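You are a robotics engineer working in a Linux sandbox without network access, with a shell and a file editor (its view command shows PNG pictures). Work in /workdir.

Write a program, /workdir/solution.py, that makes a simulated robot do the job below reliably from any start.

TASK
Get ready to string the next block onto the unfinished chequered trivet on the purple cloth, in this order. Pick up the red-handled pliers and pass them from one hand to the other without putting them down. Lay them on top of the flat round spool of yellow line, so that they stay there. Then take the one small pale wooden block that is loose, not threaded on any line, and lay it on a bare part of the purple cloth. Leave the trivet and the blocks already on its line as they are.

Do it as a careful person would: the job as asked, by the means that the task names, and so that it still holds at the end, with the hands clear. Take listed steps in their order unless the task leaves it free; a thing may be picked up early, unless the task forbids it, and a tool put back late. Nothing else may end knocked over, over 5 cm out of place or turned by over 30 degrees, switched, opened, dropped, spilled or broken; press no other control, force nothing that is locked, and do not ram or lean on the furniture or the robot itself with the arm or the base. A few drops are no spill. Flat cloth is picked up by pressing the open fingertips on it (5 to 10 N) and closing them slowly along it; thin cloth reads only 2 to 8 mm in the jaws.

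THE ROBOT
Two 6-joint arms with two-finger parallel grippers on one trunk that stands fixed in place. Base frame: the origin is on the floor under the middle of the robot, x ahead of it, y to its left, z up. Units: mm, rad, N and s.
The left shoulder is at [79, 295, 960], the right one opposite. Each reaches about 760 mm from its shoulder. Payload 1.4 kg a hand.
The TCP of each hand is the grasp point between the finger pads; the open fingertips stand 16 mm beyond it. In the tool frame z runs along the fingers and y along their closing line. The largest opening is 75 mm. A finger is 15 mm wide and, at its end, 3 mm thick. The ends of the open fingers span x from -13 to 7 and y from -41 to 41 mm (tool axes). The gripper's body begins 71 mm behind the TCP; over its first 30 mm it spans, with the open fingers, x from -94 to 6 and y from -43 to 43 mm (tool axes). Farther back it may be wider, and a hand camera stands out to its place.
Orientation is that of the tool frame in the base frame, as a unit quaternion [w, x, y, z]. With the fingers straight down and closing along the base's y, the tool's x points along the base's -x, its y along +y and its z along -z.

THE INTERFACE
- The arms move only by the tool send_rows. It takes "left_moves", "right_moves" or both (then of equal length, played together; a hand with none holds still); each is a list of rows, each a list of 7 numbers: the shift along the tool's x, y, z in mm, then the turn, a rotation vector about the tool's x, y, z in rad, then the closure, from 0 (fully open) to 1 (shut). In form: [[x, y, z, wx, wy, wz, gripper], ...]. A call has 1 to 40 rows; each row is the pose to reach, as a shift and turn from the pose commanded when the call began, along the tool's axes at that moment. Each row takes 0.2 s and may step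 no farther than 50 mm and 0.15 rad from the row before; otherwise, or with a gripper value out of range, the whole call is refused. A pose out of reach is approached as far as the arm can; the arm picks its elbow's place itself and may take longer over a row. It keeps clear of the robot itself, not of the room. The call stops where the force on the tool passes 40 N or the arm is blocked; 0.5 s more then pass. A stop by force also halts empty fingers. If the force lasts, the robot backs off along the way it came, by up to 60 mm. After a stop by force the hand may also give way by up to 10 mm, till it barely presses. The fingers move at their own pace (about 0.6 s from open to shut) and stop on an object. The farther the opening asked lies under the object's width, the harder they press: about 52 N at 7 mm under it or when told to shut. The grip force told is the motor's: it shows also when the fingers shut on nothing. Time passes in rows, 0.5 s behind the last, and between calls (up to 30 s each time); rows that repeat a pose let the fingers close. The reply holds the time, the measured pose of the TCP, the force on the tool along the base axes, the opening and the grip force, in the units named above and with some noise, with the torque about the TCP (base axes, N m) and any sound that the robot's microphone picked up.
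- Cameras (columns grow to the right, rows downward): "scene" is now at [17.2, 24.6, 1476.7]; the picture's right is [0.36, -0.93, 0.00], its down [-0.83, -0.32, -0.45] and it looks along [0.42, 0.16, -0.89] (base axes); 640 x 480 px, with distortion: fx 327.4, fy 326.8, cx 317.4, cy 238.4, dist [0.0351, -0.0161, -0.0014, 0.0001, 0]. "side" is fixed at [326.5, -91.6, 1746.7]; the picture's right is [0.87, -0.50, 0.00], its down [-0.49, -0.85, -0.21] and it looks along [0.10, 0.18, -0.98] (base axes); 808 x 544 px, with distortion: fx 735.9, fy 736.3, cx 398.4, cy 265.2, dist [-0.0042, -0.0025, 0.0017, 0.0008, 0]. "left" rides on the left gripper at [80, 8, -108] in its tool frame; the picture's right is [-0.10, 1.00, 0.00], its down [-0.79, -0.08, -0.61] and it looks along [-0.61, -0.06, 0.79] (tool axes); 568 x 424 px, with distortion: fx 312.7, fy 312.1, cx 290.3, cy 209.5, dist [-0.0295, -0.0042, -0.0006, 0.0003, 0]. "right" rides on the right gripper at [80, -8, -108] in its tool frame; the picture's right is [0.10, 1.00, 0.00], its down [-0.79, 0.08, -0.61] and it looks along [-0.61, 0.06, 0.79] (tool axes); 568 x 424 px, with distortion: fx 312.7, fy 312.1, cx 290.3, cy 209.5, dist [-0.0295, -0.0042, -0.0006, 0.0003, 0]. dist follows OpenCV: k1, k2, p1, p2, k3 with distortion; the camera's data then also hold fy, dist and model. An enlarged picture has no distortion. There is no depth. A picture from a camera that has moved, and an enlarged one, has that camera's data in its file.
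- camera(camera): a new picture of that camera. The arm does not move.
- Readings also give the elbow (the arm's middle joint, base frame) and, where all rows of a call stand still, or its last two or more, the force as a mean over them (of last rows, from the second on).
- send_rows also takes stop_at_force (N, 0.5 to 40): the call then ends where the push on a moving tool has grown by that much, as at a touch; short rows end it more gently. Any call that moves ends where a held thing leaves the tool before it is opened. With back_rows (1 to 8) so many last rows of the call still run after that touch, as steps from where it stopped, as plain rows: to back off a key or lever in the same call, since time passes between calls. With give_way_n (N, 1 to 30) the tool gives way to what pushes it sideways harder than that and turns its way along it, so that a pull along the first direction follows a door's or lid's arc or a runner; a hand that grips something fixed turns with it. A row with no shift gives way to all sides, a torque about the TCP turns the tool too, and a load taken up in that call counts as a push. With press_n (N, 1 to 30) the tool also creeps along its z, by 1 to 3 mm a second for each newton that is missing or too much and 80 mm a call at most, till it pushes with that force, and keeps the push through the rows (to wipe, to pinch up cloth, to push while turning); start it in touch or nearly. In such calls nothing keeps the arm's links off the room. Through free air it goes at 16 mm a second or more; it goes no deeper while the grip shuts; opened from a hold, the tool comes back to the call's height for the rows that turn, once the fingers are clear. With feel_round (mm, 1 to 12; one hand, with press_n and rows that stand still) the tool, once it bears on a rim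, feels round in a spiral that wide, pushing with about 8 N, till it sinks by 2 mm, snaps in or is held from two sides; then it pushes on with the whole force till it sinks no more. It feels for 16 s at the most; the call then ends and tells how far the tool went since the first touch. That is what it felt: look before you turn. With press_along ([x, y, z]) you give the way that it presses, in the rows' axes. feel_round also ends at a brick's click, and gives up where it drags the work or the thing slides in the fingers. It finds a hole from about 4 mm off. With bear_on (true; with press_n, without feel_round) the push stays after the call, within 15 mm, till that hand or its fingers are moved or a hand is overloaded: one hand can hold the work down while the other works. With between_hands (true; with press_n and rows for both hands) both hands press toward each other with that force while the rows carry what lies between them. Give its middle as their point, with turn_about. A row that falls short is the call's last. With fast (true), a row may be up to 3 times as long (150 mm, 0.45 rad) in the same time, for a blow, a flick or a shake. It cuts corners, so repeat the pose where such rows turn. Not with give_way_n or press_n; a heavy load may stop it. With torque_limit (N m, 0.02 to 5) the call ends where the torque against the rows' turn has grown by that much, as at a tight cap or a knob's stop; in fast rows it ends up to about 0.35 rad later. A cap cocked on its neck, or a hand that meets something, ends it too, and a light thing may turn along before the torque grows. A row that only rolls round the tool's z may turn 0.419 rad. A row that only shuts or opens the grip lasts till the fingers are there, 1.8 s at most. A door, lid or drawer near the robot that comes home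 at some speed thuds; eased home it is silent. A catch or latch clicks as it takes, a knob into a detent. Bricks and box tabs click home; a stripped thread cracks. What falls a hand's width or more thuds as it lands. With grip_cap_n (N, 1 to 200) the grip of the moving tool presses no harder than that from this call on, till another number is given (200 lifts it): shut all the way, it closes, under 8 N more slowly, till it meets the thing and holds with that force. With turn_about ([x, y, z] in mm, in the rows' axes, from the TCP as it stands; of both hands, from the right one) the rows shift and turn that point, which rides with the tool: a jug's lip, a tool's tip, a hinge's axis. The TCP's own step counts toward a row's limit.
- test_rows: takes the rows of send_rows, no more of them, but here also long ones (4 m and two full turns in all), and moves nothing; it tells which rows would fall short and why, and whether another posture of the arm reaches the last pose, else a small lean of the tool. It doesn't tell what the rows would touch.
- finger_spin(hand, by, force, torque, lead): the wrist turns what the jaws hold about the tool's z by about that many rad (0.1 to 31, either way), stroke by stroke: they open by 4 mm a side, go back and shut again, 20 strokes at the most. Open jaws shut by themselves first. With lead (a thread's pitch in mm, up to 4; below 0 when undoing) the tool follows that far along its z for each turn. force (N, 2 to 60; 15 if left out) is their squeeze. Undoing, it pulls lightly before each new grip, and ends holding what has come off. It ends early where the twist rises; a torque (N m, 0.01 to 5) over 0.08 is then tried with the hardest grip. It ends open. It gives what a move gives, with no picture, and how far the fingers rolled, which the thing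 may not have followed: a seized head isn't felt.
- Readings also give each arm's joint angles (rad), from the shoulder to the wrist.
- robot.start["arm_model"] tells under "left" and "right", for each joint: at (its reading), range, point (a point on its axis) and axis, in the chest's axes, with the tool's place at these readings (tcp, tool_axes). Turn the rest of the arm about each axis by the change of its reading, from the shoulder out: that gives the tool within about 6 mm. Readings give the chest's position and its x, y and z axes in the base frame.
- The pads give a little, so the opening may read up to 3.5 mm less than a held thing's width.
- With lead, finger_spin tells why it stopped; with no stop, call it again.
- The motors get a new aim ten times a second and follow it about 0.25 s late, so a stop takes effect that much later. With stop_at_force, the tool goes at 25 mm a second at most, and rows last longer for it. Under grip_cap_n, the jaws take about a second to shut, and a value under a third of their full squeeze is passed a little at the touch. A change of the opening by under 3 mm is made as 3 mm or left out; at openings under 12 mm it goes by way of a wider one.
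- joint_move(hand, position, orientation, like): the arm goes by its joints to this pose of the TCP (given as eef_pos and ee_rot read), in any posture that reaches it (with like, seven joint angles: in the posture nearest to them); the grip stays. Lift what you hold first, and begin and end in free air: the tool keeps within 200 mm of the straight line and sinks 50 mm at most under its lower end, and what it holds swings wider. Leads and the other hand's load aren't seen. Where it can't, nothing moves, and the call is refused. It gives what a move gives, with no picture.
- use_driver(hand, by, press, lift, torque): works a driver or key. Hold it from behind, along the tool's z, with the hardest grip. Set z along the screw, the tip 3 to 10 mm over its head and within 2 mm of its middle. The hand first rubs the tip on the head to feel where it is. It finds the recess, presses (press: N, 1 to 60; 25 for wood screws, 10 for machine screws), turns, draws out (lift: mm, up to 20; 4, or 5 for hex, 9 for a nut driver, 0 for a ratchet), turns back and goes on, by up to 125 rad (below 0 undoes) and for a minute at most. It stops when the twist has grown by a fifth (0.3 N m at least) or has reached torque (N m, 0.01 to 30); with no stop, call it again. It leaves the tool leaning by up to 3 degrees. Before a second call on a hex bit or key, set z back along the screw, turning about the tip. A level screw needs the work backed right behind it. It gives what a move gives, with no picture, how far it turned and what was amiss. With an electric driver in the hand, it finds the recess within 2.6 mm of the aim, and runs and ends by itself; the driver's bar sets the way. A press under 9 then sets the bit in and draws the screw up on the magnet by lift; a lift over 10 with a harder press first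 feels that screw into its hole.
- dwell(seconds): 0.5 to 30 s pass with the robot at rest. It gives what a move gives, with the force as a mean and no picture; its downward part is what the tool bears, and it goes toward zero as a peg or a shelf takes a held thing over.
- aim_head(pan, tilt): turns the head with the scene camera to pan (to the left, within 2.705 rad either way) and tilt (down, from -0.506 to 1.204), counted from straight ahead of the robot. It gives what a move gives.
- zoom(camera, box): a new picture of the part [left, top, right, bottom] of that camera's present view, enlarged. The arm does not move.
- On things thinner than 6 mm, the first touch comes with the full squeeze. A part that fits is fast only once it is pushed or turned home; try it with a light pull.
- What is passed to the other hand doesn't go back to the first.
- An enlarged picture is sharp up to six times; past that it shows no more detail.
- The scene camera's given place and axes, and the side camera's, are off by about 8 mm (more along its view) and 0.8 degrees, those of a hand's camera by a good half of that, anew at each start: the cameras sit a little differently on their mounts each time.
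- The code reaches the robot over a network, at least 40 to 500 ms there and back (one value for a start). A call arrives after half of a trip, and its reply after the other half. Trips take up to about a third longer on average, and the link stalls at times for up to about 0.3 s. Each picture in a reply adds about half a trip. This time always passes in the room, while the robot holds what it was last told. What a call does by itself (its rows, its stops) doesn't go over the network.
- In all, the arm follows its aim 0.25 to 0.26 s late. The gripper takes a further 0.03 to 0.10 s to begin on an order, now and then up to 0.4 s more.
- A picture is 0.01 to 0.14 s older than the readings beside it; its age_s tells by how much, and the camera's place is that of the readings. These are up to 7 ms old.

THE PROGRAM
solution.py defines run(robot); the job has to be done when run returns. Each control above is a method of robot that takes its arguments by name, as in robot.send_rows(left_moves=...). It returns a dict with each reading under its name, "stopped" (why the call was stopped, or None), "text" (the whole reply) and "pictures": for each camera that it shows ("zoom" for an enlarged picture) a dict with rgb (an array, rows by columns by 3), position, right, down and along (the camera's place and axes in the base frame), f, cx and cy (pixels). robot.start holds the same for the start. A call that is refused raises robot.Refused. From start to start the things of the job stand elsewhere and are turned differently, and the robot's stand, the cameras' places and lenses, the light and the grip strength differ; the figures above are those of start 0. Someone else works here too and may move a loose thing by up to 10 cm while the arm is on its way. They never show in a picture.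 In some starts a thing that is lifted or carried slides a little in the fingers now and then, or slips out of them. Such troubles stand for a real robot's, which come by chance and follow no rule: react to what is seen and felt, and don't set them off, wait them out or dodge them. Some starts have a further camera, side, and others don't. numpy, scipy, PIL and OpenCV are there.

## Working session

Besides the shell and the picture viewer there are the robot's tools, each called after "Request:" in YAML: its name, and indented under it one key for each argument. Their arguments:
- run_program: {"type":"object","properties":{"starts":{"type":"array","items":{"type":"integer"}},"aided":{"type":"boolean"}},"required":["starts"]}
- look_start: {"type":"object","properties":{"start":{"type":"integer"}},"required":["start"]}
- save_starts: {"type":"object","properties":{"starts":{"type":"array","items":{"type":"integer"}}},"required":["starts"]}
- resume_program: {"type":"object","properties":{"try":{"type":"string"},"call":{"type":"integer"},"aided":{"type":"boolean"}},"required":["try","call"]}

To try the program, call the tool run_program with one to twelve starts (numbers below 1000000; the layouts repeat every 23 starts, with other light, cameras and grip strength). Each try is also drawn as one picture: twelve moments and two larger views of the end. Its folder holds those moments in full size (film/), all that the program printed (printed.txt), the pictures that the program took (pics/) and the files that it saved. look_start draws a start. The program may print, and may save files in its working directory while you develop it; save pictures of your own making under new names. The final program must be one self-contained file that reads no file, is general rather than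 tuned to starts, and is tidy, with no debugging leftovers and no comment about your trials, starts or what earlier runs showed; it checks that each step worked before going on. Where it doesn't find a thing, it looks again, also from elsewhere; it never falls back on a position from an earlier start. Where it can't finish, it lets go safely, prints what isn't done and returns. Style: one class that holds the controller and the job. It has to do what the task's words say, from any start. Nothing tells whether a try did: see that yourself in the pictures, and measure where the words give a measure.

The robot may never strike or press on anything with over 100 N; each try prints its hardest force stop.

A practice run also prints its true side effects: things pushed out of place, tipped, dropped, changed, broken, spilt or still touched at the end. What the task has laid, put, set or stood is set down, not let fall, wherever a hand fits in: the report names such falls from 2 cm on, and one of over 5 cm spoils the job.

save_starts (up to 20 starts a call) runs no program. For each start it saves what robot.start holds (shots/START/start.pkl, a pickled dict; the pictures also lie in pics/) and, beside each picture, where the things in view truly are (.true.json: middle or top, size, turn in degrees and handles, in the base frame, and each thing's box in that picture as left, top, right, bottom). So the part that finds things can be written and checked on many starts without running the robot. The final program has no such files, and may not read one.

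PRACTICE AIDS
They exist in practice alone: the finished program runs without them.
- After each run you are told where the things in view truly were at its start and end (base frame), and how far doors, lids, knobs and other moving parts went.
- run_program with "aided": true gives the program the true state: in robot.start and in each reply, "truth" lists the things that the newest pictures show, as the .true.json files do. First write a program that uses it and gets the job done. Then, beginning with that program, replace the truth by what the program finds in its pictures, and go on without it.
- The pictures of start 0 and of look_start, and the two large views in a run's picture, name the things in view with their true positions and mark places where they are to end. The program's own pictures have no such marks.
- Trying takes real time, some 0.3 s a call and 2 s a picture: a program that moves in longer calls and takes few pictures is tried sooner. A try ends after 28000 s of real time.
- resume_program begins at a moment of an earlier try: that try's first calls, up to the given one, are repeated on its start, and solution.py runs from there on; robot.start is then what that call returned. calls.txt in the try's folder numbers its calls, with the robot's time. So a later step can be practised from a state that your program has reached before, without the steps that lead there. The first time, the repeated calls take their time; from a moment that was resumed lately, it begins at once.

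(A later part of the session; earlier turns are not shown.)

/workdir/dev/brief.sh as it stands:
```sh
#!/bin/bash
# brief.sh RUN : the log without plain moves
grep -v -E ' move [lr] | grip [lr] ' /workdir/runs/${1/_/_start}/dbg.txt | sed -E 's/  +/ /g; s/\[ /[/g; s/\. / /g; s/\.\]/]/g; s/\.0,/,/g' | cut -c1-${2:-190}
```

```bash
cd /workdir; grep -v grip runs/011_start1/dbg.txt | sed -E 's/  +/ /g; s/\[ /[/g; s/\. / /g; s/\.\]/]/g; s/\.0,/,/g' | cut -c1-170 | sed -n '15,125p'; dev/brief.sh 011_8 | sed -n '12,52p'
```

```text
 29.4 sight #9 l pliers [222.6 418.7 768 ]@49 0.96/0.51 off [0 0 -2] [-0.9 -2.5 -1.5] true [231, 412, 768.0]@50
 32.6 move l [256 457 776] err [0.5 0.5 6.1] [0.2 -0.2 -0.3] trim [0 1 0] op 54.9 nolearn
 32.6 sight #10 l pliers [222.6 419.1 768 ]@49 0.91/0.52 off [0 0 -2] [-1.2 -2.5 -1.6] true [231, 412, 768.0]@50
 36.5 move l [264 460 804] err [4.2 2.5 -1.7] [0.6 -1 0.1] trim [-2 -1 1] op 23.8 
 36.5 held #11 l [47.9 2.9 16.8] x [-0.99 -0.03 -0.13] z [0.13 -0 -0.99] 0.91/0.38
 36.5 < pick_up True
 36.5 > hand_over left right
 37.7 = meeting left ([370.8 158.8 970.2] z(-78,84) x[-0.38 0.02 -0.93], [-1.5 0 6.3] z(0,3) x[-1 0 -0.05])
 51.4 move l [371 158 972] err [0.5 -0.3 1.7] [0.3 -0.4 0.1] trim [-2 -0 0] op 23.6 
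 51.4 held #12 l [44.9 0.8 19.5] x [-0.99 -0.03 -0.14] z [0.14 -0.01 -0.99] 0.77/0.41
 64.5 move r [388 36 927] err [1.6 -1.4 0.3] [-0.2 -0.5 -0 ] trim [0 1 0] op 75.0 
 69.3 move r [376 95 948] err [0.8 0.9 0.6] [0.2 -0.1 -0.2] trim [-0 0 0] op 75.0 
 72.2 move r [365 125 942] err [-0.5 -0.4 -1 ] [-0.1 0.5 -0.2] trim [-0 0 1] op 75.0 
 74.9 move r [357 150 939] err [0.5 -1.1 -0.8] [-0.1 0.4 -0.2] trim [-0 1 1] op 75.0 
 85.5 move l [353 224 980] err [-1.7 -1.1 0.3] [-0.3 0.7 0.2] trim [-1 0 0] op 75.0 
 85.5 held #17 r [-6.1 1.2 9.7] x [-1 0.01 0.08] z [-0.08 -0.02 -1 ] 0.85/0.74
 85.5 < hand_over True 0.85/0.74
 85.5 < pass_pliers None
 85.5 > lay_pliers
 85.5 > put_down right spool
 98.8 move l [128 530 961] err [-1.7 0.4 1.5] [0.1 0.4 -0.5] trim [-0 -0 -1] op 75.0 
 98.8 = laying right (0.5, [486.3 -120.2 799.2] z(79,5) x[-0.01 -1 -0.08], 75.0)
 110.1 move r [487 -121 870] err [0.9 1.8 1.2] [0.6 -0.5 0.3] trim [-1 -0 0] op 47.7 
 110.1 held #18 r [-3.6 0.4 8.1] x [-1 0 0.04] z [-0.04 -0.01 -1 ] 0.98/0.74
 110.1 sight #18 r spool [485.4 -105.3 782 ]@-74 0.98/0.74 0.83/0.26 off [1 -15 -1] [-0.3 1.3 -1.8] true [483, -91, 771.0]@-12
 110.1 = laying right (0, [485.7 -117.1 798.8] z(71,2) x[-0 -1 -0.04], 75.0)
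 112.8 move r [483 -118 837] err [-2.2 -0.5 -2.1] [-0.1 0.2 -0.2] trim [0 0 2] op 47.7 
 112.8 held #19 r [-3.1 0.3 7 ] x [-1 0 0.02] z [-0.02 -0.01 -1 ] 0.97/0.72
 112.8 sight #19 r spool [485.9 -101.9 782 ]@-74 0.97/0.72 0.82/0.23 off [1 -15 -0] [-0.7 1.2 -2.4] true [483, -91, 771.0]@-12
 115.8 move r [486 -113 819] err [-0.1 1.4 2 ] [0.2 -0.2 0.3] trim [0 -0 0] op 47.7 
 115.8 held #20 r [-4.1 0.4 8.4] x [-1 -0 0.04] z [-0.04 -0.01 -1 ] 0.97/0.74
 115.8 sight #20 r spool [485 -100.9 782 ]@-74 0.97/0.74 0.89/0.20 off [1 -15 1] [-0.6 1.6 -2.2] true [483, -91, 771.0]@-12
 119.4 move r [486 -113 801] err [0.3 -0.5 9.2] [0 -0.4 -0.1] trim [0 -0 0] op 47.7 nolearn
 119.4 held #21 r [-5.2 0.7 9.3] x [-1 0 0.06] z [-0.06 -0 -1 ] 0.92/0.73
 119.4 sight #21 r spool [484.2 -99.3 782 ]@-74 0.92/0.73 0.77/0.17 off [1 -15 4] [-0.8 2.1 -2.2] true [483, -91, 771.0]@-12
 124.0 move r [488 -116 854] err [-0.6 -2.2 -1.1] [-0.3 -0 -0 ] trim [1 1 1] op 71.7 
 124.0 < put_down [485.1 -107.8 794.7] z(113,179) x[-0 1 -0.02]
 126.3 move r [488 -117 866] err [0.7 -0.2 -0.4] [-0 -0 -0] trim [0 1 1] op 71.7 
 134.9 move r [291 -359 961] err [0.7 0.7 0.6] [-0.1 -0 0.2] trim [0 0 1] op 71.7 
 136.0 survey #23 {'pliers': '[481.1 -122.9 790 ]@89', 'spool': '[476 -105.5 782 ]@25', 'block': '[614.6 78.4 764 ]@-101', 'cloth': '[508 118.5 762 ]@0'} yaw 44.4 {'plier
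 136.0 < lay_pliers None
 136.0 > lay_block
 136.0 = block_grasp left (3.3, [609 79.4 777.3] z(-11,32) x[-0.83 0.16 -0.53], 47.0)
 136.0 = block_grasp right (inf, [613.5 76.5 777.8] z(61,20) x[0.45 0.82 0.34], 35.0)
 136.0 > pick_up left block block_grasp 25
 136.0 = block_grasp left (3.3, [609 79.4 777.3] z(-11,32) x[-0.83 0.16 -0.53], 47.0)
 151.9 move l [590 83 843] err [-0.1 0.4 -1.4] [-0.3 0.3 -0.2] trim [-0 -0 0] op 47.0 
 151.9 sight #28 l block [614.6 78.4 764 ]@-101 0.90/1.00 0.88/1.00 off [3 -7 0] [0.2 -0.5 -0.7] true [610, 89, 764.0]@79
 151.9 = block_grasp left (2.3, [609.5 79.3 777.4] z(-11,28) x[-0.87 0.16 -0.47], 47.0)
 154.8 move l [598 81 815] err [-2 -0 -1] [0.1 0.4 0 ] trim [1 -0 1] op 47.0 
 154.8 sight #29 l block [614.9 80.7 764 ]@-100 0.92/1.00 0.87/1.00 off [3 -7 1] [0.3 -0.6 -1 ] true [610, 89, 764.0]@79
 157.8 move l [605 82 794] err [-0.8 -0.4 -0.8] [0.3 0.4 0.1] trim [1 -0 1] op 47.0 
 157.8 sight #30 l block [615.6 81.1 764 ]@-103 0.93/1.00 0.82/1.00 off [3 -7 1] [0.2 -0.4 -0.8] true [610, 89, 764.0]@79
 161.0 move l [607 84 778] err [-3.5 1.8 7.2] [0.3 0.8 -0.1] trim [1 -0 1] op 46.9 nolearn
 161.0 sight #31 l block [614.8 80.9 764 ]@-102 0.89/1.00 0.67/1.00 off [3 -7 1] [0.2 -0.5 -1.1] true [610, 89, 764.0]@79
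 166.6 move l [599 86 833] err [-0.8 0.6 -2.7] [0 -0 -0.1] trim [2 -0 2] op 24.9 
 166.6 < pick_up True
 166.6 > put_down left cloth
 166.6 = laying left (0, [500 119.7 779.5] z(-9,27) x[-0.88 0.14 -0.46], 37.3)
 171.9 move l [484 122 848] err [0.5 -0.5 0.5] [-0.3 0 -0 ] trim [1 -0 2] op 24.9 
 171.9 sight #33 l cloth [508 118.5 762 ]@0 off [5 -9 -1] [0.2 -0.5 -1 ] 
 171.9 = laying left (0, [500 119.7 779.5] z(-9,27) x[-0.88 0.14 -0.46], 37.3)
 174.2 move l [491 123 820] err [0.1 1.4 1.8] [-0.1 0.1 0.2] trim [1 -1 1] op 24.9 
 174.2 sight #34 l cloth [508 118.5 762 ]@0 off [3 -9 -0] [0.2 -0.7 -1.1] 
 177.3 move l [495 120 797] err [-0.7 -0.5 0.3] [0 -0.2 -0.2] trim [2 -1 1] op 24.9 
 177.3 sight #35 l cloth [508 118.5 762 ]@0 off [3 -7 -1] [0.1 -0.7 -0.9] 
 180.4 move l [503 118 778] err [2.9 -1.5 5.7] [-0.2 -0.7 0 ] trim [2 -1 1] op 24.9 nolearn
 180.4 sight #36 l cloth [508 118.5 762 ]@0 off [-1 -7 2] [0.2 -0.4 -0.9] 
 185.1 move l [487 121 829] err [0 0.8 -0.7] [0.2 -0.1 0.1] trim [2 -1 1] op 36.9 
 185.1 < put_down [506.5 117 766.8] z(171,180) x[-0.17 -0.98 -0 ]
 186.9 move l [486 121 836] err [1.5 0.1 -0.3] [-0 -0.1 0 ] trim [1 -1 2] op 36.9 
 195.7 move l [130 529 962] err [0 -0.7 2.1] [-0.3 -0.2 0 ] trim [1 -1 0] op 36.9 
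 196.7 survey #38 {'pliers': '[481.1 -122.9 790 ]@89', 'spool': '[476 -105.4 782 ]@27', 'block': 'None', 'cloth': '[508 118.5 762 ]@0'} yaw 44.4 {'pliers': np.True_, 'blo
 196.7 < lay_block None
 196.7 > lay_block
 201.3 survey #43 {'pliers': '[481.1 -122.9 790 ]@89', 'spool': '[476 -105.3 782 ]@25', 'block': '[565.7 122.6 764 ]@4', 'cloth': '[508 118.5 762 ]@0'} yaw 44.4 {'pliers'
 201.3 = block_grasp left (0.8, [562.3 122.4 777.3] z(4,16) x[-0.96 -0.06 -0.28], 35.0)
 201.3 = block_grasp right (inf, [567.8 122 777.8] z(166,20) x[-0.91 0.23 0.34], 35.0)
 201.3 > pick_up left block block_grasp 25
 201.3 = block_grasp left (0.8, [562.3 122.4 777.3] z(4,16) x[-0.96 -0.06 -0.28], 35.0)
 218.1 move l [555 120 846] err [1.9 -1.6 -0.5] [-0.1 0.1 0 ] trim [-0 0 1] op 33.9 
 218.1 sight #48 l block None 0.43/1.00 0.46/1.00 0.43/1.00 0.42/1.00 0.17/0.73 0.46/1.00 0.44/1.00 0.14/1.00 off [-1 -7 1] [0.1 -0.3 -0.6] true [500, 125, 767.0]@80
 218.1 < pick_up False
 218.1 < lay_block None
 218.1 > lay_block
 229.0 move l [130 529 959] err [-0.4 -1.3 -0.6] [-0.4 -0.1 -0.1] trim [0 1 1] op 33.9 
 230.1 survey #49 {'pliers': '[481.1 -122.9 790 ]@89', 'spool': '[476 -105.3 782 ]@27', 'block': '[565.3 122.6 764 ]@2', 'cloth': '[508 118.5 762 ]@0'} yaw 44.4 {'pliers'
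 230.1 = block_grasp left (0.8, [561.9 122.5 777.3] z(2,16) x[-0.96 -0.04 -0.28], 35.0)
 230.1 = block_grasp right (inf, [567.4 122 777.8] z(164,20) x[-0.9 0.26 0.34], 35.0)
 230.1 > pick_up left block block_grasp 25
 230.1 = block_grasp left (0.8, [561.9 122.5 777.3] z(2,16) x[-0.96 -0.04 -0.28], 35.0)
 245.3 move l [552 123 848] err [-0.2 0.4 0.9] [-0 0 0.3] trim [0 1 1] op 33.9 
 245.3 sight #54 l block None 0.44/1.00 0.46/1.00 0.44/1.00 0.43/1.00 0.33/0.43 0.45/1.00 0.45/1.00 0.16/1.00 off [-1 -7 1] [-0 -0.4 -0.6] true [500, 125, 767.0]@80
 245.3 < pick_up False
 245.3 < lay_block None
 245.3 > lay_block
 256.1 move l [129 528 960] err [-1.4 -1.9 -0.1] [-0.4 -0 0.2] trim [1 2 1] op 33.9 
 257.1 survey #55 {'pliers': '[481.1 -122.9 790 ]@89', 'spool': '[476.1 -105.3 782 ]@24', 'block': 'None', 'cloth': '[508 118.5 762 ]@0'} yaw 44.4 {'pliers': np.True_, 'b
 265.9 move l [252 442 901] err [1.7 1.7 0.9] [0.4 -0.2 -0 ] trim [0 1 0] op 33.9 
 272.9 ODD False None ['left hand out of reach, approached as far as the arm can: row 26 (row 26: joint 4 at its end (1 is at the shoulder); short by 4.0 mm and 0.017 rad
 272.9 move l [429 174 926] err [-1.5 4.1 -4.1] [-0.2 -1.5 1.1] trim [0 0 0] op 33.9 
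 272.9 = travel left False
 278.0 move l [329 262 898] err [-0.9 1.5 -2.3] [0.2 0.6 -0.6] trim [0 -1 1] op 33.9 
 284.9 move l [431 328 930] err [1 -2.1 -0.4] [-0 0.5 -0.3] trim [-0 0 1] op 33.9 
 284.9 = block_grasp left (inf, [431.8 209.2 777.8] z(-38,20) x[0.74 -0.58 0.34], 35.0)
 284.9 = block_grasp right (inf, [431.8 209.2 777.8] z(-38,20) x[0.74 -0.58 0.34], 35.0)
 284.9 > pull_block
 284.9 = block_pull left (inf, [444.2 198.3 777.8] z(-38,28) x[-0.61 -0.79 -0 ], 0, [-17 41.7 -0 ])
 284.9 = block_pull right (inf, [445.7 213.7 777.8] z(30,28) x[0.5 -0.87 -0 ], 0, [-45 0.3 -0 ])
 284.9 = block_pull left (inf, [444.2 198.3 777.8] z(-38,28) x[-0.61 -0.79 -0 ], 0, [-17 41.7 -0 ])
 284.9 < pull_block False
 44.5 held #11 l [-51.7 -0 6.1] x [1 0.01 0.09] z [0.09 0 -1 ] 0.94/0.19 0.95/0.19
 44.5 < pick_up True
 44.5 > hand_over left right
 46.1 = meeting left ([401.9 83.3 891.5] z(-72,85) x[-0.92 -0.32 0.22], [6.4 -0 6.8] z(180,39) x[0.78 -0 -0.63])
 56.8 held #12 l [-51.7 -0 6.1] x [1 0.01 0.09] z [0.09 0 -1 ] 0.34/0.22 0.36/0.21
 83.5 = line right False
 83.5 < hand_over False 0.59/1.00
 83.5 < pass_pliers None
 83.5 > pass_pliers
 83.5 > hand_over left right
 84.4 = meeting left ([401.9 83.3 891.5] z(-72,85) x[-0.92 -0.32 0.22], [6.4 -0 6.8] z(180,39) x[0.78 -0 -0.63])
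 96.6 held #17 l [-51.7 -0 6.1] x [1 0.01 0.09] z [0.09 0 -1 ] 0.44/0.21 0.61/0.38
 119.9 < hand_over False 0.56/0.99
 119.9 < pass_pliers None
 119.9 > pass_pliers
 119.9 > hand_over left right
 120.7 = meeting left ([401.9 83.3 891.5] z(-72,85) x[-0.92 -0.32 0.22], [6.4 -0 6.8] z(180,39) x[0.78 -0 -0.63])
 123.8 held #22 l [-51.7 -0 6.1] x [1 0.01 0.09] z [0.09 0 -1 ] 0.45/0.22 0.45/0.22
 145.1 < hand_over False 0.56/0.98
 145.1 < pass_pliers None
 145.1 > pass_pliers
 145.1 > hand_over left right
 146.0 = meeting left ([401.9 83.3 891.5] z(-72,85) x[-0.92 -0.32 0.22], [6.4 -0 6.8] z(180,39) x[0.78 -0 -0.63])
 149.6 held #27 l [-51.7 -0 6.1] x [1 0.01 0.09] z [0.09 0 -1 ] 0.51/0.19 0.59/0.38
 175.7 < hand_over True 0.53/1.00
 175.7 < pass_pliers None
 175.7 > lay_pliers
 201.5 survey #32 {'pliers': '[432.1 2.8 768 ]@-124', 'spool': '[617.7 -54.8 782 ]@88', 'block': '[709.4 -14.9 764 ]@74', 'cloth': '[574 124.5 762 ]@0'} yaw 45.4 {'pliers': False, 'block': F
 201.5 > pick_up right pliers pliers_grasp 200
 201.5 = pliers_grasp right (2.3, [428.4 -2.7 776.8] z(56,40) x[-0.43 -0.64 -0.64], 75.0)
 217.4 sight #37 r pliers [430.3 15.7 768 ]@-125 0.92/0.95 off [0 0 -12] [0.5 5.2 -2.4] true [424, 9, 768.0]@-124
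 217.4 = pliers_grasp right (1.5, [426.8 10.8 777.1] z(55,35) x[-0.47 -0.67 -0.57], 75.0)
 220.9 sight #38 r pliers [425.4 15.8 768 ]@-123 0.78/0.92 off [0 0 -11] [0.8 6.6 -1 ] true [424, 9, 768.0]@-124
 224.6 sight #39 r pliers [424.3 14.4 768 ]@-123 0.65/0.95 off [0 0 -10] [0.3 6.4 -0.9] true [424, 9, 768.0]@-124
 228.3 sight #40 r pliers [426.4 17 768 ]@-122 0.58/1.00 off [0 0 -9] [-0.1 6.3 -0.4] true [424, 9, 768.0]@-124
 234.3 held #41 r [-5.3 -0.3 13.3] x [0.81 -0.02 -0.59] z [-0.59 0.01 -0.81] 0.82/0.74
 234.3 < pick_up True
 234.3 > put_down right spool
 234.3 = laying right (3, [613.8 -52.1 801.4] z(-30,41) x[-0.64 0.4 -0.66], 75.0)
 244.2 held #42 r [-2 -1.6 1.3] x [0.76 -0.03 -0.65] z [-0.65 0.01 -0.76] 0.63/0.69 0.69/0.65
 244.2 sight #42 r spool [617.7 -54.8 782 ]@88 0.63/0.69 0.69/0.65 0.93/0.38 off [6 -14 -15] [2.3 3 -0.9] true [618, -54, 771.0]@124
```

```bash
cd /workdir; wc -l dev/parts/*.py dev/job.py; cat dev/parts/a_geom.py dev/parts/b_cam.py
```

```text
   252 dev/parts/a_geom.py
   102 dev/parts/b_cam.py
   307 dev/parts/c_see.py
   336 dev/parts/d_motion.py
   120 dev/parts/e_plan.py
   213 dev/parts/f_job.py
  1330 dev/job.py
  2660 total
"""Pass the pliers from hand to hand, lay them on the spool, then lay the loose block on the cloth.

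Lengths are in mm and angles in rad.  A pose is a pair (position, axes); the geometric helpers
take whole arrays of poses, so that many candidates can be judged at once.
"""
import cv2
import numpy as np
from scipy.spatial.transform import Rotation

UP = np.array([0.0, 0.0, 1.0])
SIDE = {"left": 1, "right": -1}
OTHER = {"left": "right", "right": "left"}

# The robot.
UPPER_ARM, FOREARM, WRIST, HAND, TCP_OFFSET, ELBOW_BEND = 264.0, 252.2, 74.0, 166.3, 44.0, 0.2402
JOINT_LOW = np.array([-2.583, -1.536, 0.035, -1.536, 0.035, -2.059])
JOINT_HIGH = np.array([3.019, 2.059, 3.054, 1.536, 3.107, 2.059])
JOINT_PLAY = np.array([4, 12, 8, 4, 4, 5]) * 1e-3          # what friction holds each joint back by
JOINT_STIFFNESS = np.array([80, 80, 80, 12, 12, 12]) * 1e3   # N mm a rad
PLATE = np.array([[-70.0, -432.0, 830.0], [170.0, 432.0, 895.0]])   # the arms' mounting plate
FULL_OPENING = 75.0
PADS = np.array([-1.0, 0.0, 9.0])                           # where the pads meet a low thing (tool frame)
HOVER = 70.0                                                # how far off a hand stops to look before it comes down
STAND_OFF = 100.0                                           # the same, before it takes something from the other hand
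PRESS = 7.0                                                 # how far the soft arm is sent beyond a touch
WELL_LAID = 25.0                                            # how far off the spool's middle the pliers may balance
TRIES = 6
PARKING = {"left": (np.array([130.0, 530, 960]), 1.27), "right": (np.array([290.0, -360, 960]), -0.25)}
LOOKOUTS = [((250, 440, 900), 0.5, -0.45), ((430, 170, 930), -0.4, -0.1), ((330, 260, 900), -0.9, -0.45),
            ((430, 330, 930), 0.3, -0.1)]                   # place, yaw and tilt for the left hand; mirrored for the right
SURVEY_SPOTS = np.array([[330, 400, 760.0], [620, 300, 760], [400, 0, 760], [680, -80, 760]])

# The things.
TABLE = 760.0
WEAVE = np.array([17.0, 14.87])                             # pitch of the table mat's tiles
BLOCK = np.array([25.0, 13.0, 8.0])
SPOOL_RADIUS, SPOOL_HEIGHT = 55.5, 22.0
HANDLE = np.array([[-82, 20.3, 6.5], [-60, 20.7, 6.7], [-40, 20.6, 6.9], [-25, 19.5, 7.1], [-10, 17.7, 7.6],
                   [0, 15.8, 8.5], [6, 15, 9.3], [15, 14.2, 8.5]])   # along the pliers: place, offset, radius of a handle
HEAD = np.array([[40, 11.6, 0], [69.5, 12.7, 0], [87, 6.8, 0]])      # one side of the steel head
PLIERS_HALF_HEIGHT = 8.0
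TURNED_OVER = np.zeros(3), np.diag([1.0, -1, -1])
CLUTTER_HEIGHT = 36.0
MAT_HUE = 11.0
MAP_ORIGIN, MAP_CELL, MAP_SHAPE = np.array([100.0, -600.0]), 1.5, (900, 600)


def unit(vectors):
    return vectors / np.maximum(np.linalg.norm(vectors, axis=-1, keepdims=True), 1e-9)


def dot(a, b):
    return np.sum(a * b, axis=-1)


def heading(angle):
    """The level unit vector at this angle from the base's x."""
    return np.stack([np.cos(angle), np.sin(angle), np.zeros_like(angle)], -1)


def turned(vectors):
    """Rotation matrices of rotation vectors."""
    vectors = np.asarray(vectors, float)
    return Rotation.from_rotvec(vectors.reshape(-1, 3)).as_matrix().reshape(vectors.shape + (3,))


def turn_of(axes):
    """Rotation vectors of rotation matrices."""
    return Rotation.from_matrix(axes.reshape(-1, 3, 3)).as_rotvec().reshape(axes.shape[:-1])


def placed(pose, points):
    """Points given in the frame of a pose, in the frame that the pose is given in."""
    return pose[0][..., None, :] + points @ np.swapaxes(pose[1], -1, -2)


def compose(outer, inner):
    return outer[0] + dot(outer[1], inner[0][..., None, :]), outer[1] @ inner[1]


def inverse(pose):
    axes = np.swapaxes(pose[1], -1, -2)
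    return -dot(axes, pose[0][..., None, :]), axes


def pointing_down(yaw, tilt=0.0):
    """Tool axes with level jaws, the camera on the side opposite to yaw and the fingers tilted towards yaw."""
    yaw, tilt = np.broadcast_arrays(np.asarray(yaw, float), np.asarray(tilt, float))
    z = np.sin(tilt)[..., None] * heading(yaw) - np.cos(tilt)[..., None] * UP
    y = heading(yaw + np.pi / 2)
    return np.stack([np.cross(y, z), y, z], -1)


def arm_base(hand):
    return np.array([60.0, 300.0 * SIDE[hand], 960.0])


def forward(hand, q):
    """The tool's pose and the places of shoulder, elbow, wrist and hand joint at these joint angles."""
    side = SIDE[hand]
    out = heading(-side * q[..., 0])

    def link(pitch):
        return np.sin(pitch)[..., None] * out + np.cos(pitch)[..., None] * UP

    pitch = q[..., 1] + q[..., 2] + q[..., 3]
    shoulder = arm_base(hand) + 20 * out
    elbow = shoulder + UPPER_ARM * link(q[..., 1])
    wrist = elbow + FOREARM * link(q[..., 1] + q[..., 2] - ELBOW_BEND)
    knuckle = wrist + WRIST * link(pitch)
    swing, roll = side * (q[..., 4:5] - np.pi / 2), -side * q[..., 5:6]
    z = np.cos(swing) * link(pitch) + np.sin(swing) * np.cross(UP, out)
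    unrolled = link(pitch + np.pi / 2)
    x = np.cos(roll) * unrolled + np.sin(roll) * np.cross(z, unrolled)
    pose = knuckle + HAND * z + TCP_OFFSET * x, np.stack([x, np.cross(z, x), z], -1)
    return pose, (shoulder, elbow, wrist, knuckle)


def solve_arm(hand, pose):
    """Joint angles for a tool pose, and the room left to the arm's limits in mm (below 0: out of reach)."""
    side = SIDE[hand]
    x, z = pose[1][..., 0], pose[1][..., 2]
    knuckle = pose[0] - TCP_OFFSET * x - HAND * z - arm_base(hand)
    azimuth = np.arctan2(knuckle[..., 1], knuckle[..., 0])
    out = heading(azimuth)
    swing = np.arcsin(np.clip(dot(z, np.cross(UP, out)), -1, 1))
    pitch = np.arctan2(dot(z, out), z[..., 2]) % (2 * np.pi)
    ahead, above = dot(knuckle, out) - 20 - WRIST * np.sin(pitch), knuckle[..., 2] - WRIST * np.cos(pitch)
    span = np.hypot(ahead, above)
    bend = np.arccos(np.clip((span ** 2 - UPPER_ARM ** 2 - FOREARM ** 2) / (2 * UPPER_ARM * FOREARM), -1, 1))
    lean = np.arctan2(ahead, above) - np.arctan2(FOREARM * np.sin(bend), UPPER_ARM + FOREARM * np.cos(bend))
    unrolled = np.cos(pitch)[..., None] * out - np.sin(pitch)[..., None] * UP
    roll = np.arctan2(dot(x, np.cross(z, unrolled)), dot(x, unrolled))
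    elbow = bend + ELBOW_BEND
    q = np.stack([-side * azimuth, lean, elbow, pitch - lean - elbow, np.pi / 2 + side * swing, -side * roll], -1)
    return q, np.minimum(UPPER_ARM + FOREARM - span, joint_room(q))


def joint_room(q):
    """How far the joints are from their ends, as the way of a point 100 mm from the axis."""
    return 100 * np.minimum(q - JOINT_LOW, JOINT_HIGH - q).min(-1)


def sag(hand, q, weight):
    """How far a weight at the TCP (N) deflects each joint."""
    height = forward(hand, q)[0][0][..., 2:]
    nudged = forward(hand, q[..., None, :] + 1e-3 * np.eye(6))[0][0][..., 2]
    return -weight * (nudged - height) / 1e-3 / JOINT_STIFFNESS


def play(hand, q):
    """What friction holds each joint back by; the shoulder's grows as the arm reaches out."""
    shoulder, _, _, knuckle = forward(hand, q)[1]
    return JOINT_PLAY * [1, np.linalg.norm((knuckle - shoulder)[:2]) / 400, 1, 1, 1, 1]


def fingertips(opening):
    return np.array([[x, side * (opening / 2 + 1.5), 16.0] for side in (-1, 1) for x in (-8, 7)])


def hand_hull(opening):
    """Points that span the gripper behind its fingertips, with its motor and camera (tool frame)."""
    finger = [(8, 17, -20), (9, 33, -55), (9, 33, -68), (-29, 7, -11), (-50, 10, -38), (-91, 10, -52)]
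    points = [(x, side * (opening / 2 + y), z) for side in (-1, 1) for x, y, z in finger]
    points += [(x, y, z) for x in (-94, -44, 6) for y in (-43, 0, 43) for z in (-71, -100)]
    points += [(-44 + 34 * np.cos(a), 34 * np.sin(a), z) for a in np.arange(6) * np.pi / 3 for z in (-140, -185)]
    points += [(x, y, z) for y in (-22, 22) for x, z in ((103, -114), (84, -99), (90, -132))]
    return np.array(points + [(30, 0, -112), (57, 0, -112)], float)


def off_segment(points, start, end):
    """Distance of points from a segment."""
    start, along = start[..., None, :], (end - start)[..., None, :]
    share = np.clip(dot(points - start, along) / dot(along, along), 0, 1)
    return np.linalg.norm(points - start - share[..., None] * along, axis=-1)


def off_plate(points):
    """Distance of points from the mounting plate, below 0 inside it."""
    beyond = np.maximum(PLATE[0] - points, points - PLATE[1])
    return np.linalg.norm(np.maximum(beyond, 0), axis=-1) + np.minimum(beyond.max(-1), 0)


def cells(points):
    """Column and row of the map's cells under these points."""
    return np.rint((points[..., :2] - MAP_ORIGIN) / MAP_CELL).astype(np.int32)


def on_map(layer, points):
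    """A map layer's values under these points."""
    cell = cells(points)
    return layer[np.clip(cell[..., 1], 0, MAP_SHAPE[0] - 1), np.clip(cell[..., 0], 0, MAP_SHAPE[1] - 1)]


def level_distance(a, b):
    return np.linalg.norm((a - b)[..., :2], axis=-1)


def angle_between(axes, other):
    return np.arccos(np.clip((np.sum(axes * other, axis=(-1, -2)) - 1) / 2, -1, 1))


def short_of(value, wanted):
    return np.maximum(wanted - value, 0)


def grid_of(*values):
    """Every combination of the values, one flat array for each."""
    return [a.ravel() for a in np.meshgrid(*values)]


def cheapest(costs, poses):
    """The least cost and its pose."""
    i = np.argmin(costs)
    return costs[i], (poses[0][i], poses[1][i])


def minimise(cost, start, spread, rounds=12, count=200):
    """Cross-entropy search.  cost takes an array of candidates; gives the best one and its cost."""
    random = np.random.default_rng(0)
    best = mean = np.asarray(start, float)
    covariance = np.diag(np.square(np.broadcast_to(spread, best.shape)) + 1e-12)
    for _ in range(rounds):
        steps = random.standard_normal((count, len(best))) @ np.linalg.cholesky(covariance).T
        candidates = np.vstack([best, mean + steps])
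        costs = cost(candidates)
        elite = candidates[np.argsort(costs)[:count // 8]]
        covariance = 0.25 * covariance + 0.75 * (elite - mean).T @ (elite - mean) / len(elite)
        best, mean = elite[0], elite.mean(0)
    return best, costs.min()


def yaw_of(pose):
    return np.arctan2(pose[1][..., 1, 0], pose[1][..., 0, 0])


def lying(x, y, yaw, height):
    """Level poses."""
    return np.stack(np.broadcast_arrays(x, y, height), -1).astype(float), turned(np.asarray(yaw)[..., None] * UP)


def standing(spot, axes, opening, height):
    """Tool poses with the pads over a spot and the lowest fingertip at a height."""
    position = spot - axes @ PADS
    position[..., 2] = height - (axes[..., 2, :] @ fingertips(opening).T).min(-1)
    return position, axes


def backed_off(pose, distance):
    """A tool pose drawn back, half upward and half along the fingers."""
    position = pose[0] + np.asarray(distance)[..., None] * unit(UP - pose[1][..., 2])
    return position, np.broadcast_to(pose[1], position.shape + (3,))


# ---------------------------------------------------------------------------------------------- pictures

def project(picture, points):
    """Pixel places of points; those behind the camera come out far outside the picture."""
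    position, axes = picture["pose"]
    local = (points - position) @ axes
    depth = np.maximum(local[..., 2], 1e-3)
    x, y = local[..., 0] / depth, local[..., 1] / depth
    k1, k2, p1, p2, k3 = picture.get("dist", np.zeros(5))
    r2 = np.minimum(x * x + y * y, 2.0)
    radial = 1 + r2 * (k1 + r2 * (k2 + r2 * k3))
    x, y = (x * radial + 2 * p1 * x * y + p2 * (r2 + 2 * x * x), y * radial + p1 * (r2 + 2 * y * y) + 2 * p2 * x * y)
    pixels = np.stack([picture["cx"] + picture["f"] * x, picture["cy"] + picture.get("fy", picture["f"]) * y], -1)
    return np.clip(pixels, -2e4, 2e4).astype(np.float32)


def sample(picture, layer, points, outside=0.0):
    """Values of a layer of the picture where it shows a 2-D array of points."""
    return cv2.remap(layer.astype(np.float32, copy=False), project(picture, points), None, cv2.INTER_LINEAR,
                     borderValue=outside)


def level_grid(corner, cell, shape, height):
    rows, columns = np.indices(shape)
    return np.stack([corner[0] + cell * columns, corner[1] + cell * rows, np.full(shape, height)], -1)


def blur(layer, sigma):
    return cv2.GaussianBlur(layer.astype(np.float32), (0, 0), sigma)


def grown(mask, radius):
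    """A mask grown (or, below 0, shrunk) by so many cells."""
    disc = cv2.getStructuringElement(cv2.MORPH_ELLIPSE, (2 * abs(radius) + 1,) * 2)
    return (cv2.dilate if radius > 0 else cv2.erode)(mask.astype(np.uint8), disc) > 0


def reddish(rgb):
    """Where a picture has the red-brown of the table mat."""
    r, g, b = np.moveaxis(cv2.blur(rgb.astype(np.float32), (9, 9)), -1, 0)
    return (r > 1.3 * g) & (r > 1.3 * b) & (b < 1.2 * g + 3) & (r > 18)


def offset_pose(pose, offset):
    """A pose shifted by offset[:3] and turned about its own position by offset[3:]."""
    return pose[0] + offset[:3], turned(offset[3:]) @ pose[1]


def weave_offset(picture, reading, mat_yaw, guess):
    """How the hand truly stands against its reading: the offset under which the mat's weave looks regular.

    The picture's pose is that in the tool frame.  The view is laid onto the table; the phase of the weave's
    two waves must then be the same everywhere, and its drift gives the error in turn and height.
    """
    cell, size, stride = 1.5, 300, 8
    waves = 2 * np.pi * heading(mat_yaw + np.array([0, np.pi / 2])) / WEAVE[:, None]
    mat = grown(reddish(picture["rgb"]), -2)
    brightness = np.log(picture["rgb"].sum(2) + 20.0)
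    prior = np.diag(1 / np.array([6.0, 0.035, 0.035, 0.035]) ** 2)
    offset = guess.copy()
    for spacings in ((1,), (1, 3), (2, 6), (2, 6)):
        tool = offset_pose(reading, offset)
        view = dict(picture, pose=compose(tool, picture["pose"]))
        eye, along = view["pose"][0], view["pose"][1][:, 2]
        height = max(eye[2] - TABLE, 1.0)
        centre = eye[:2] + along[:2] * min(0.7 * height / max(-along[2], 1e-3), 150)
        grid = level_grid(centre - cell * size / 2, cell, (size, size), TABLE)
        depth = (grid - eye) @ along
        seen = ((sample(view, mat, grid) > 0.5) & (depth > 5) & (depth ** 2 < 4 * height * view["f"])).astype(float)
        texture = sample(view, brightness, grid)
        texture = (texture - blur(texture * seen, 5) / (blur(seen, 5) + 1e-4)) * seen
        texture = np.clip(texture / np.sqrt(blur(texture ** 2, 8) / (blur(seen, 8) + 1e-3) + 1e-5), -3, 3)
        covered = blur(seen, 7)[::stride, ::stride] > 0.6
        rays, levers = grid[::stride, ::stride] - eye, grid[::stride, ::stride] - tool[0]
        moves = [np.broadcast_to(UP, rays.shape)] + [np.cross(axis, levers) for axis in np.eye(3)]
        slides = np.stack([move - rays * move[..., 2:] / rays[..., 2:] for move in moves], -1)
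        slopes, drifts = [], []
        for wave in waves:
            phase = grid @ wave
            local = (blur(texture * np.cos(phase), 7) - 1j * blur(texture * np.sin(phase), 7))[::stride, ::stride]
            local, slope = local * covered, wave @ slides
            for n in spacings:
                for a, b in ((np.s_[n:], np.s_[:-n]), (np.s_[:, n:], np.s_[:, :-n])):
                    drift = local[a] * local[b].conj()
                    clear = np.abs(drift) > 0.003
                    slopes.append((slope[a] - slope[b])[clear])
                    drifts.append(drift[clear])
        slopes, drifts = np.concatenate(slopes), np.concatenate(drifts)
        if len(drifts) < 50:
            return guess
        strength, drifts = np.abs(drifts) / np.abs(drifts).mean(), np.angle(drifts)
        weights, scatter = strength, 0.5
        for _ in range(6):
            weighted = slopes.T * weights / (4 * scatter) ** 2
            step = np.linalg.solve(weighted @ slopes + prior, weighted @ drifts + prior @ (guess - offset)[2:])
            misses = drifts - slopes @ step
            scatter = max(0.05, 1.5 * np.median(np.abs(misses)))
            weights = strength / (1 + (misses / (1.5 * scatter)) ** 2)
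        offset[2:] += step
    return offset
```

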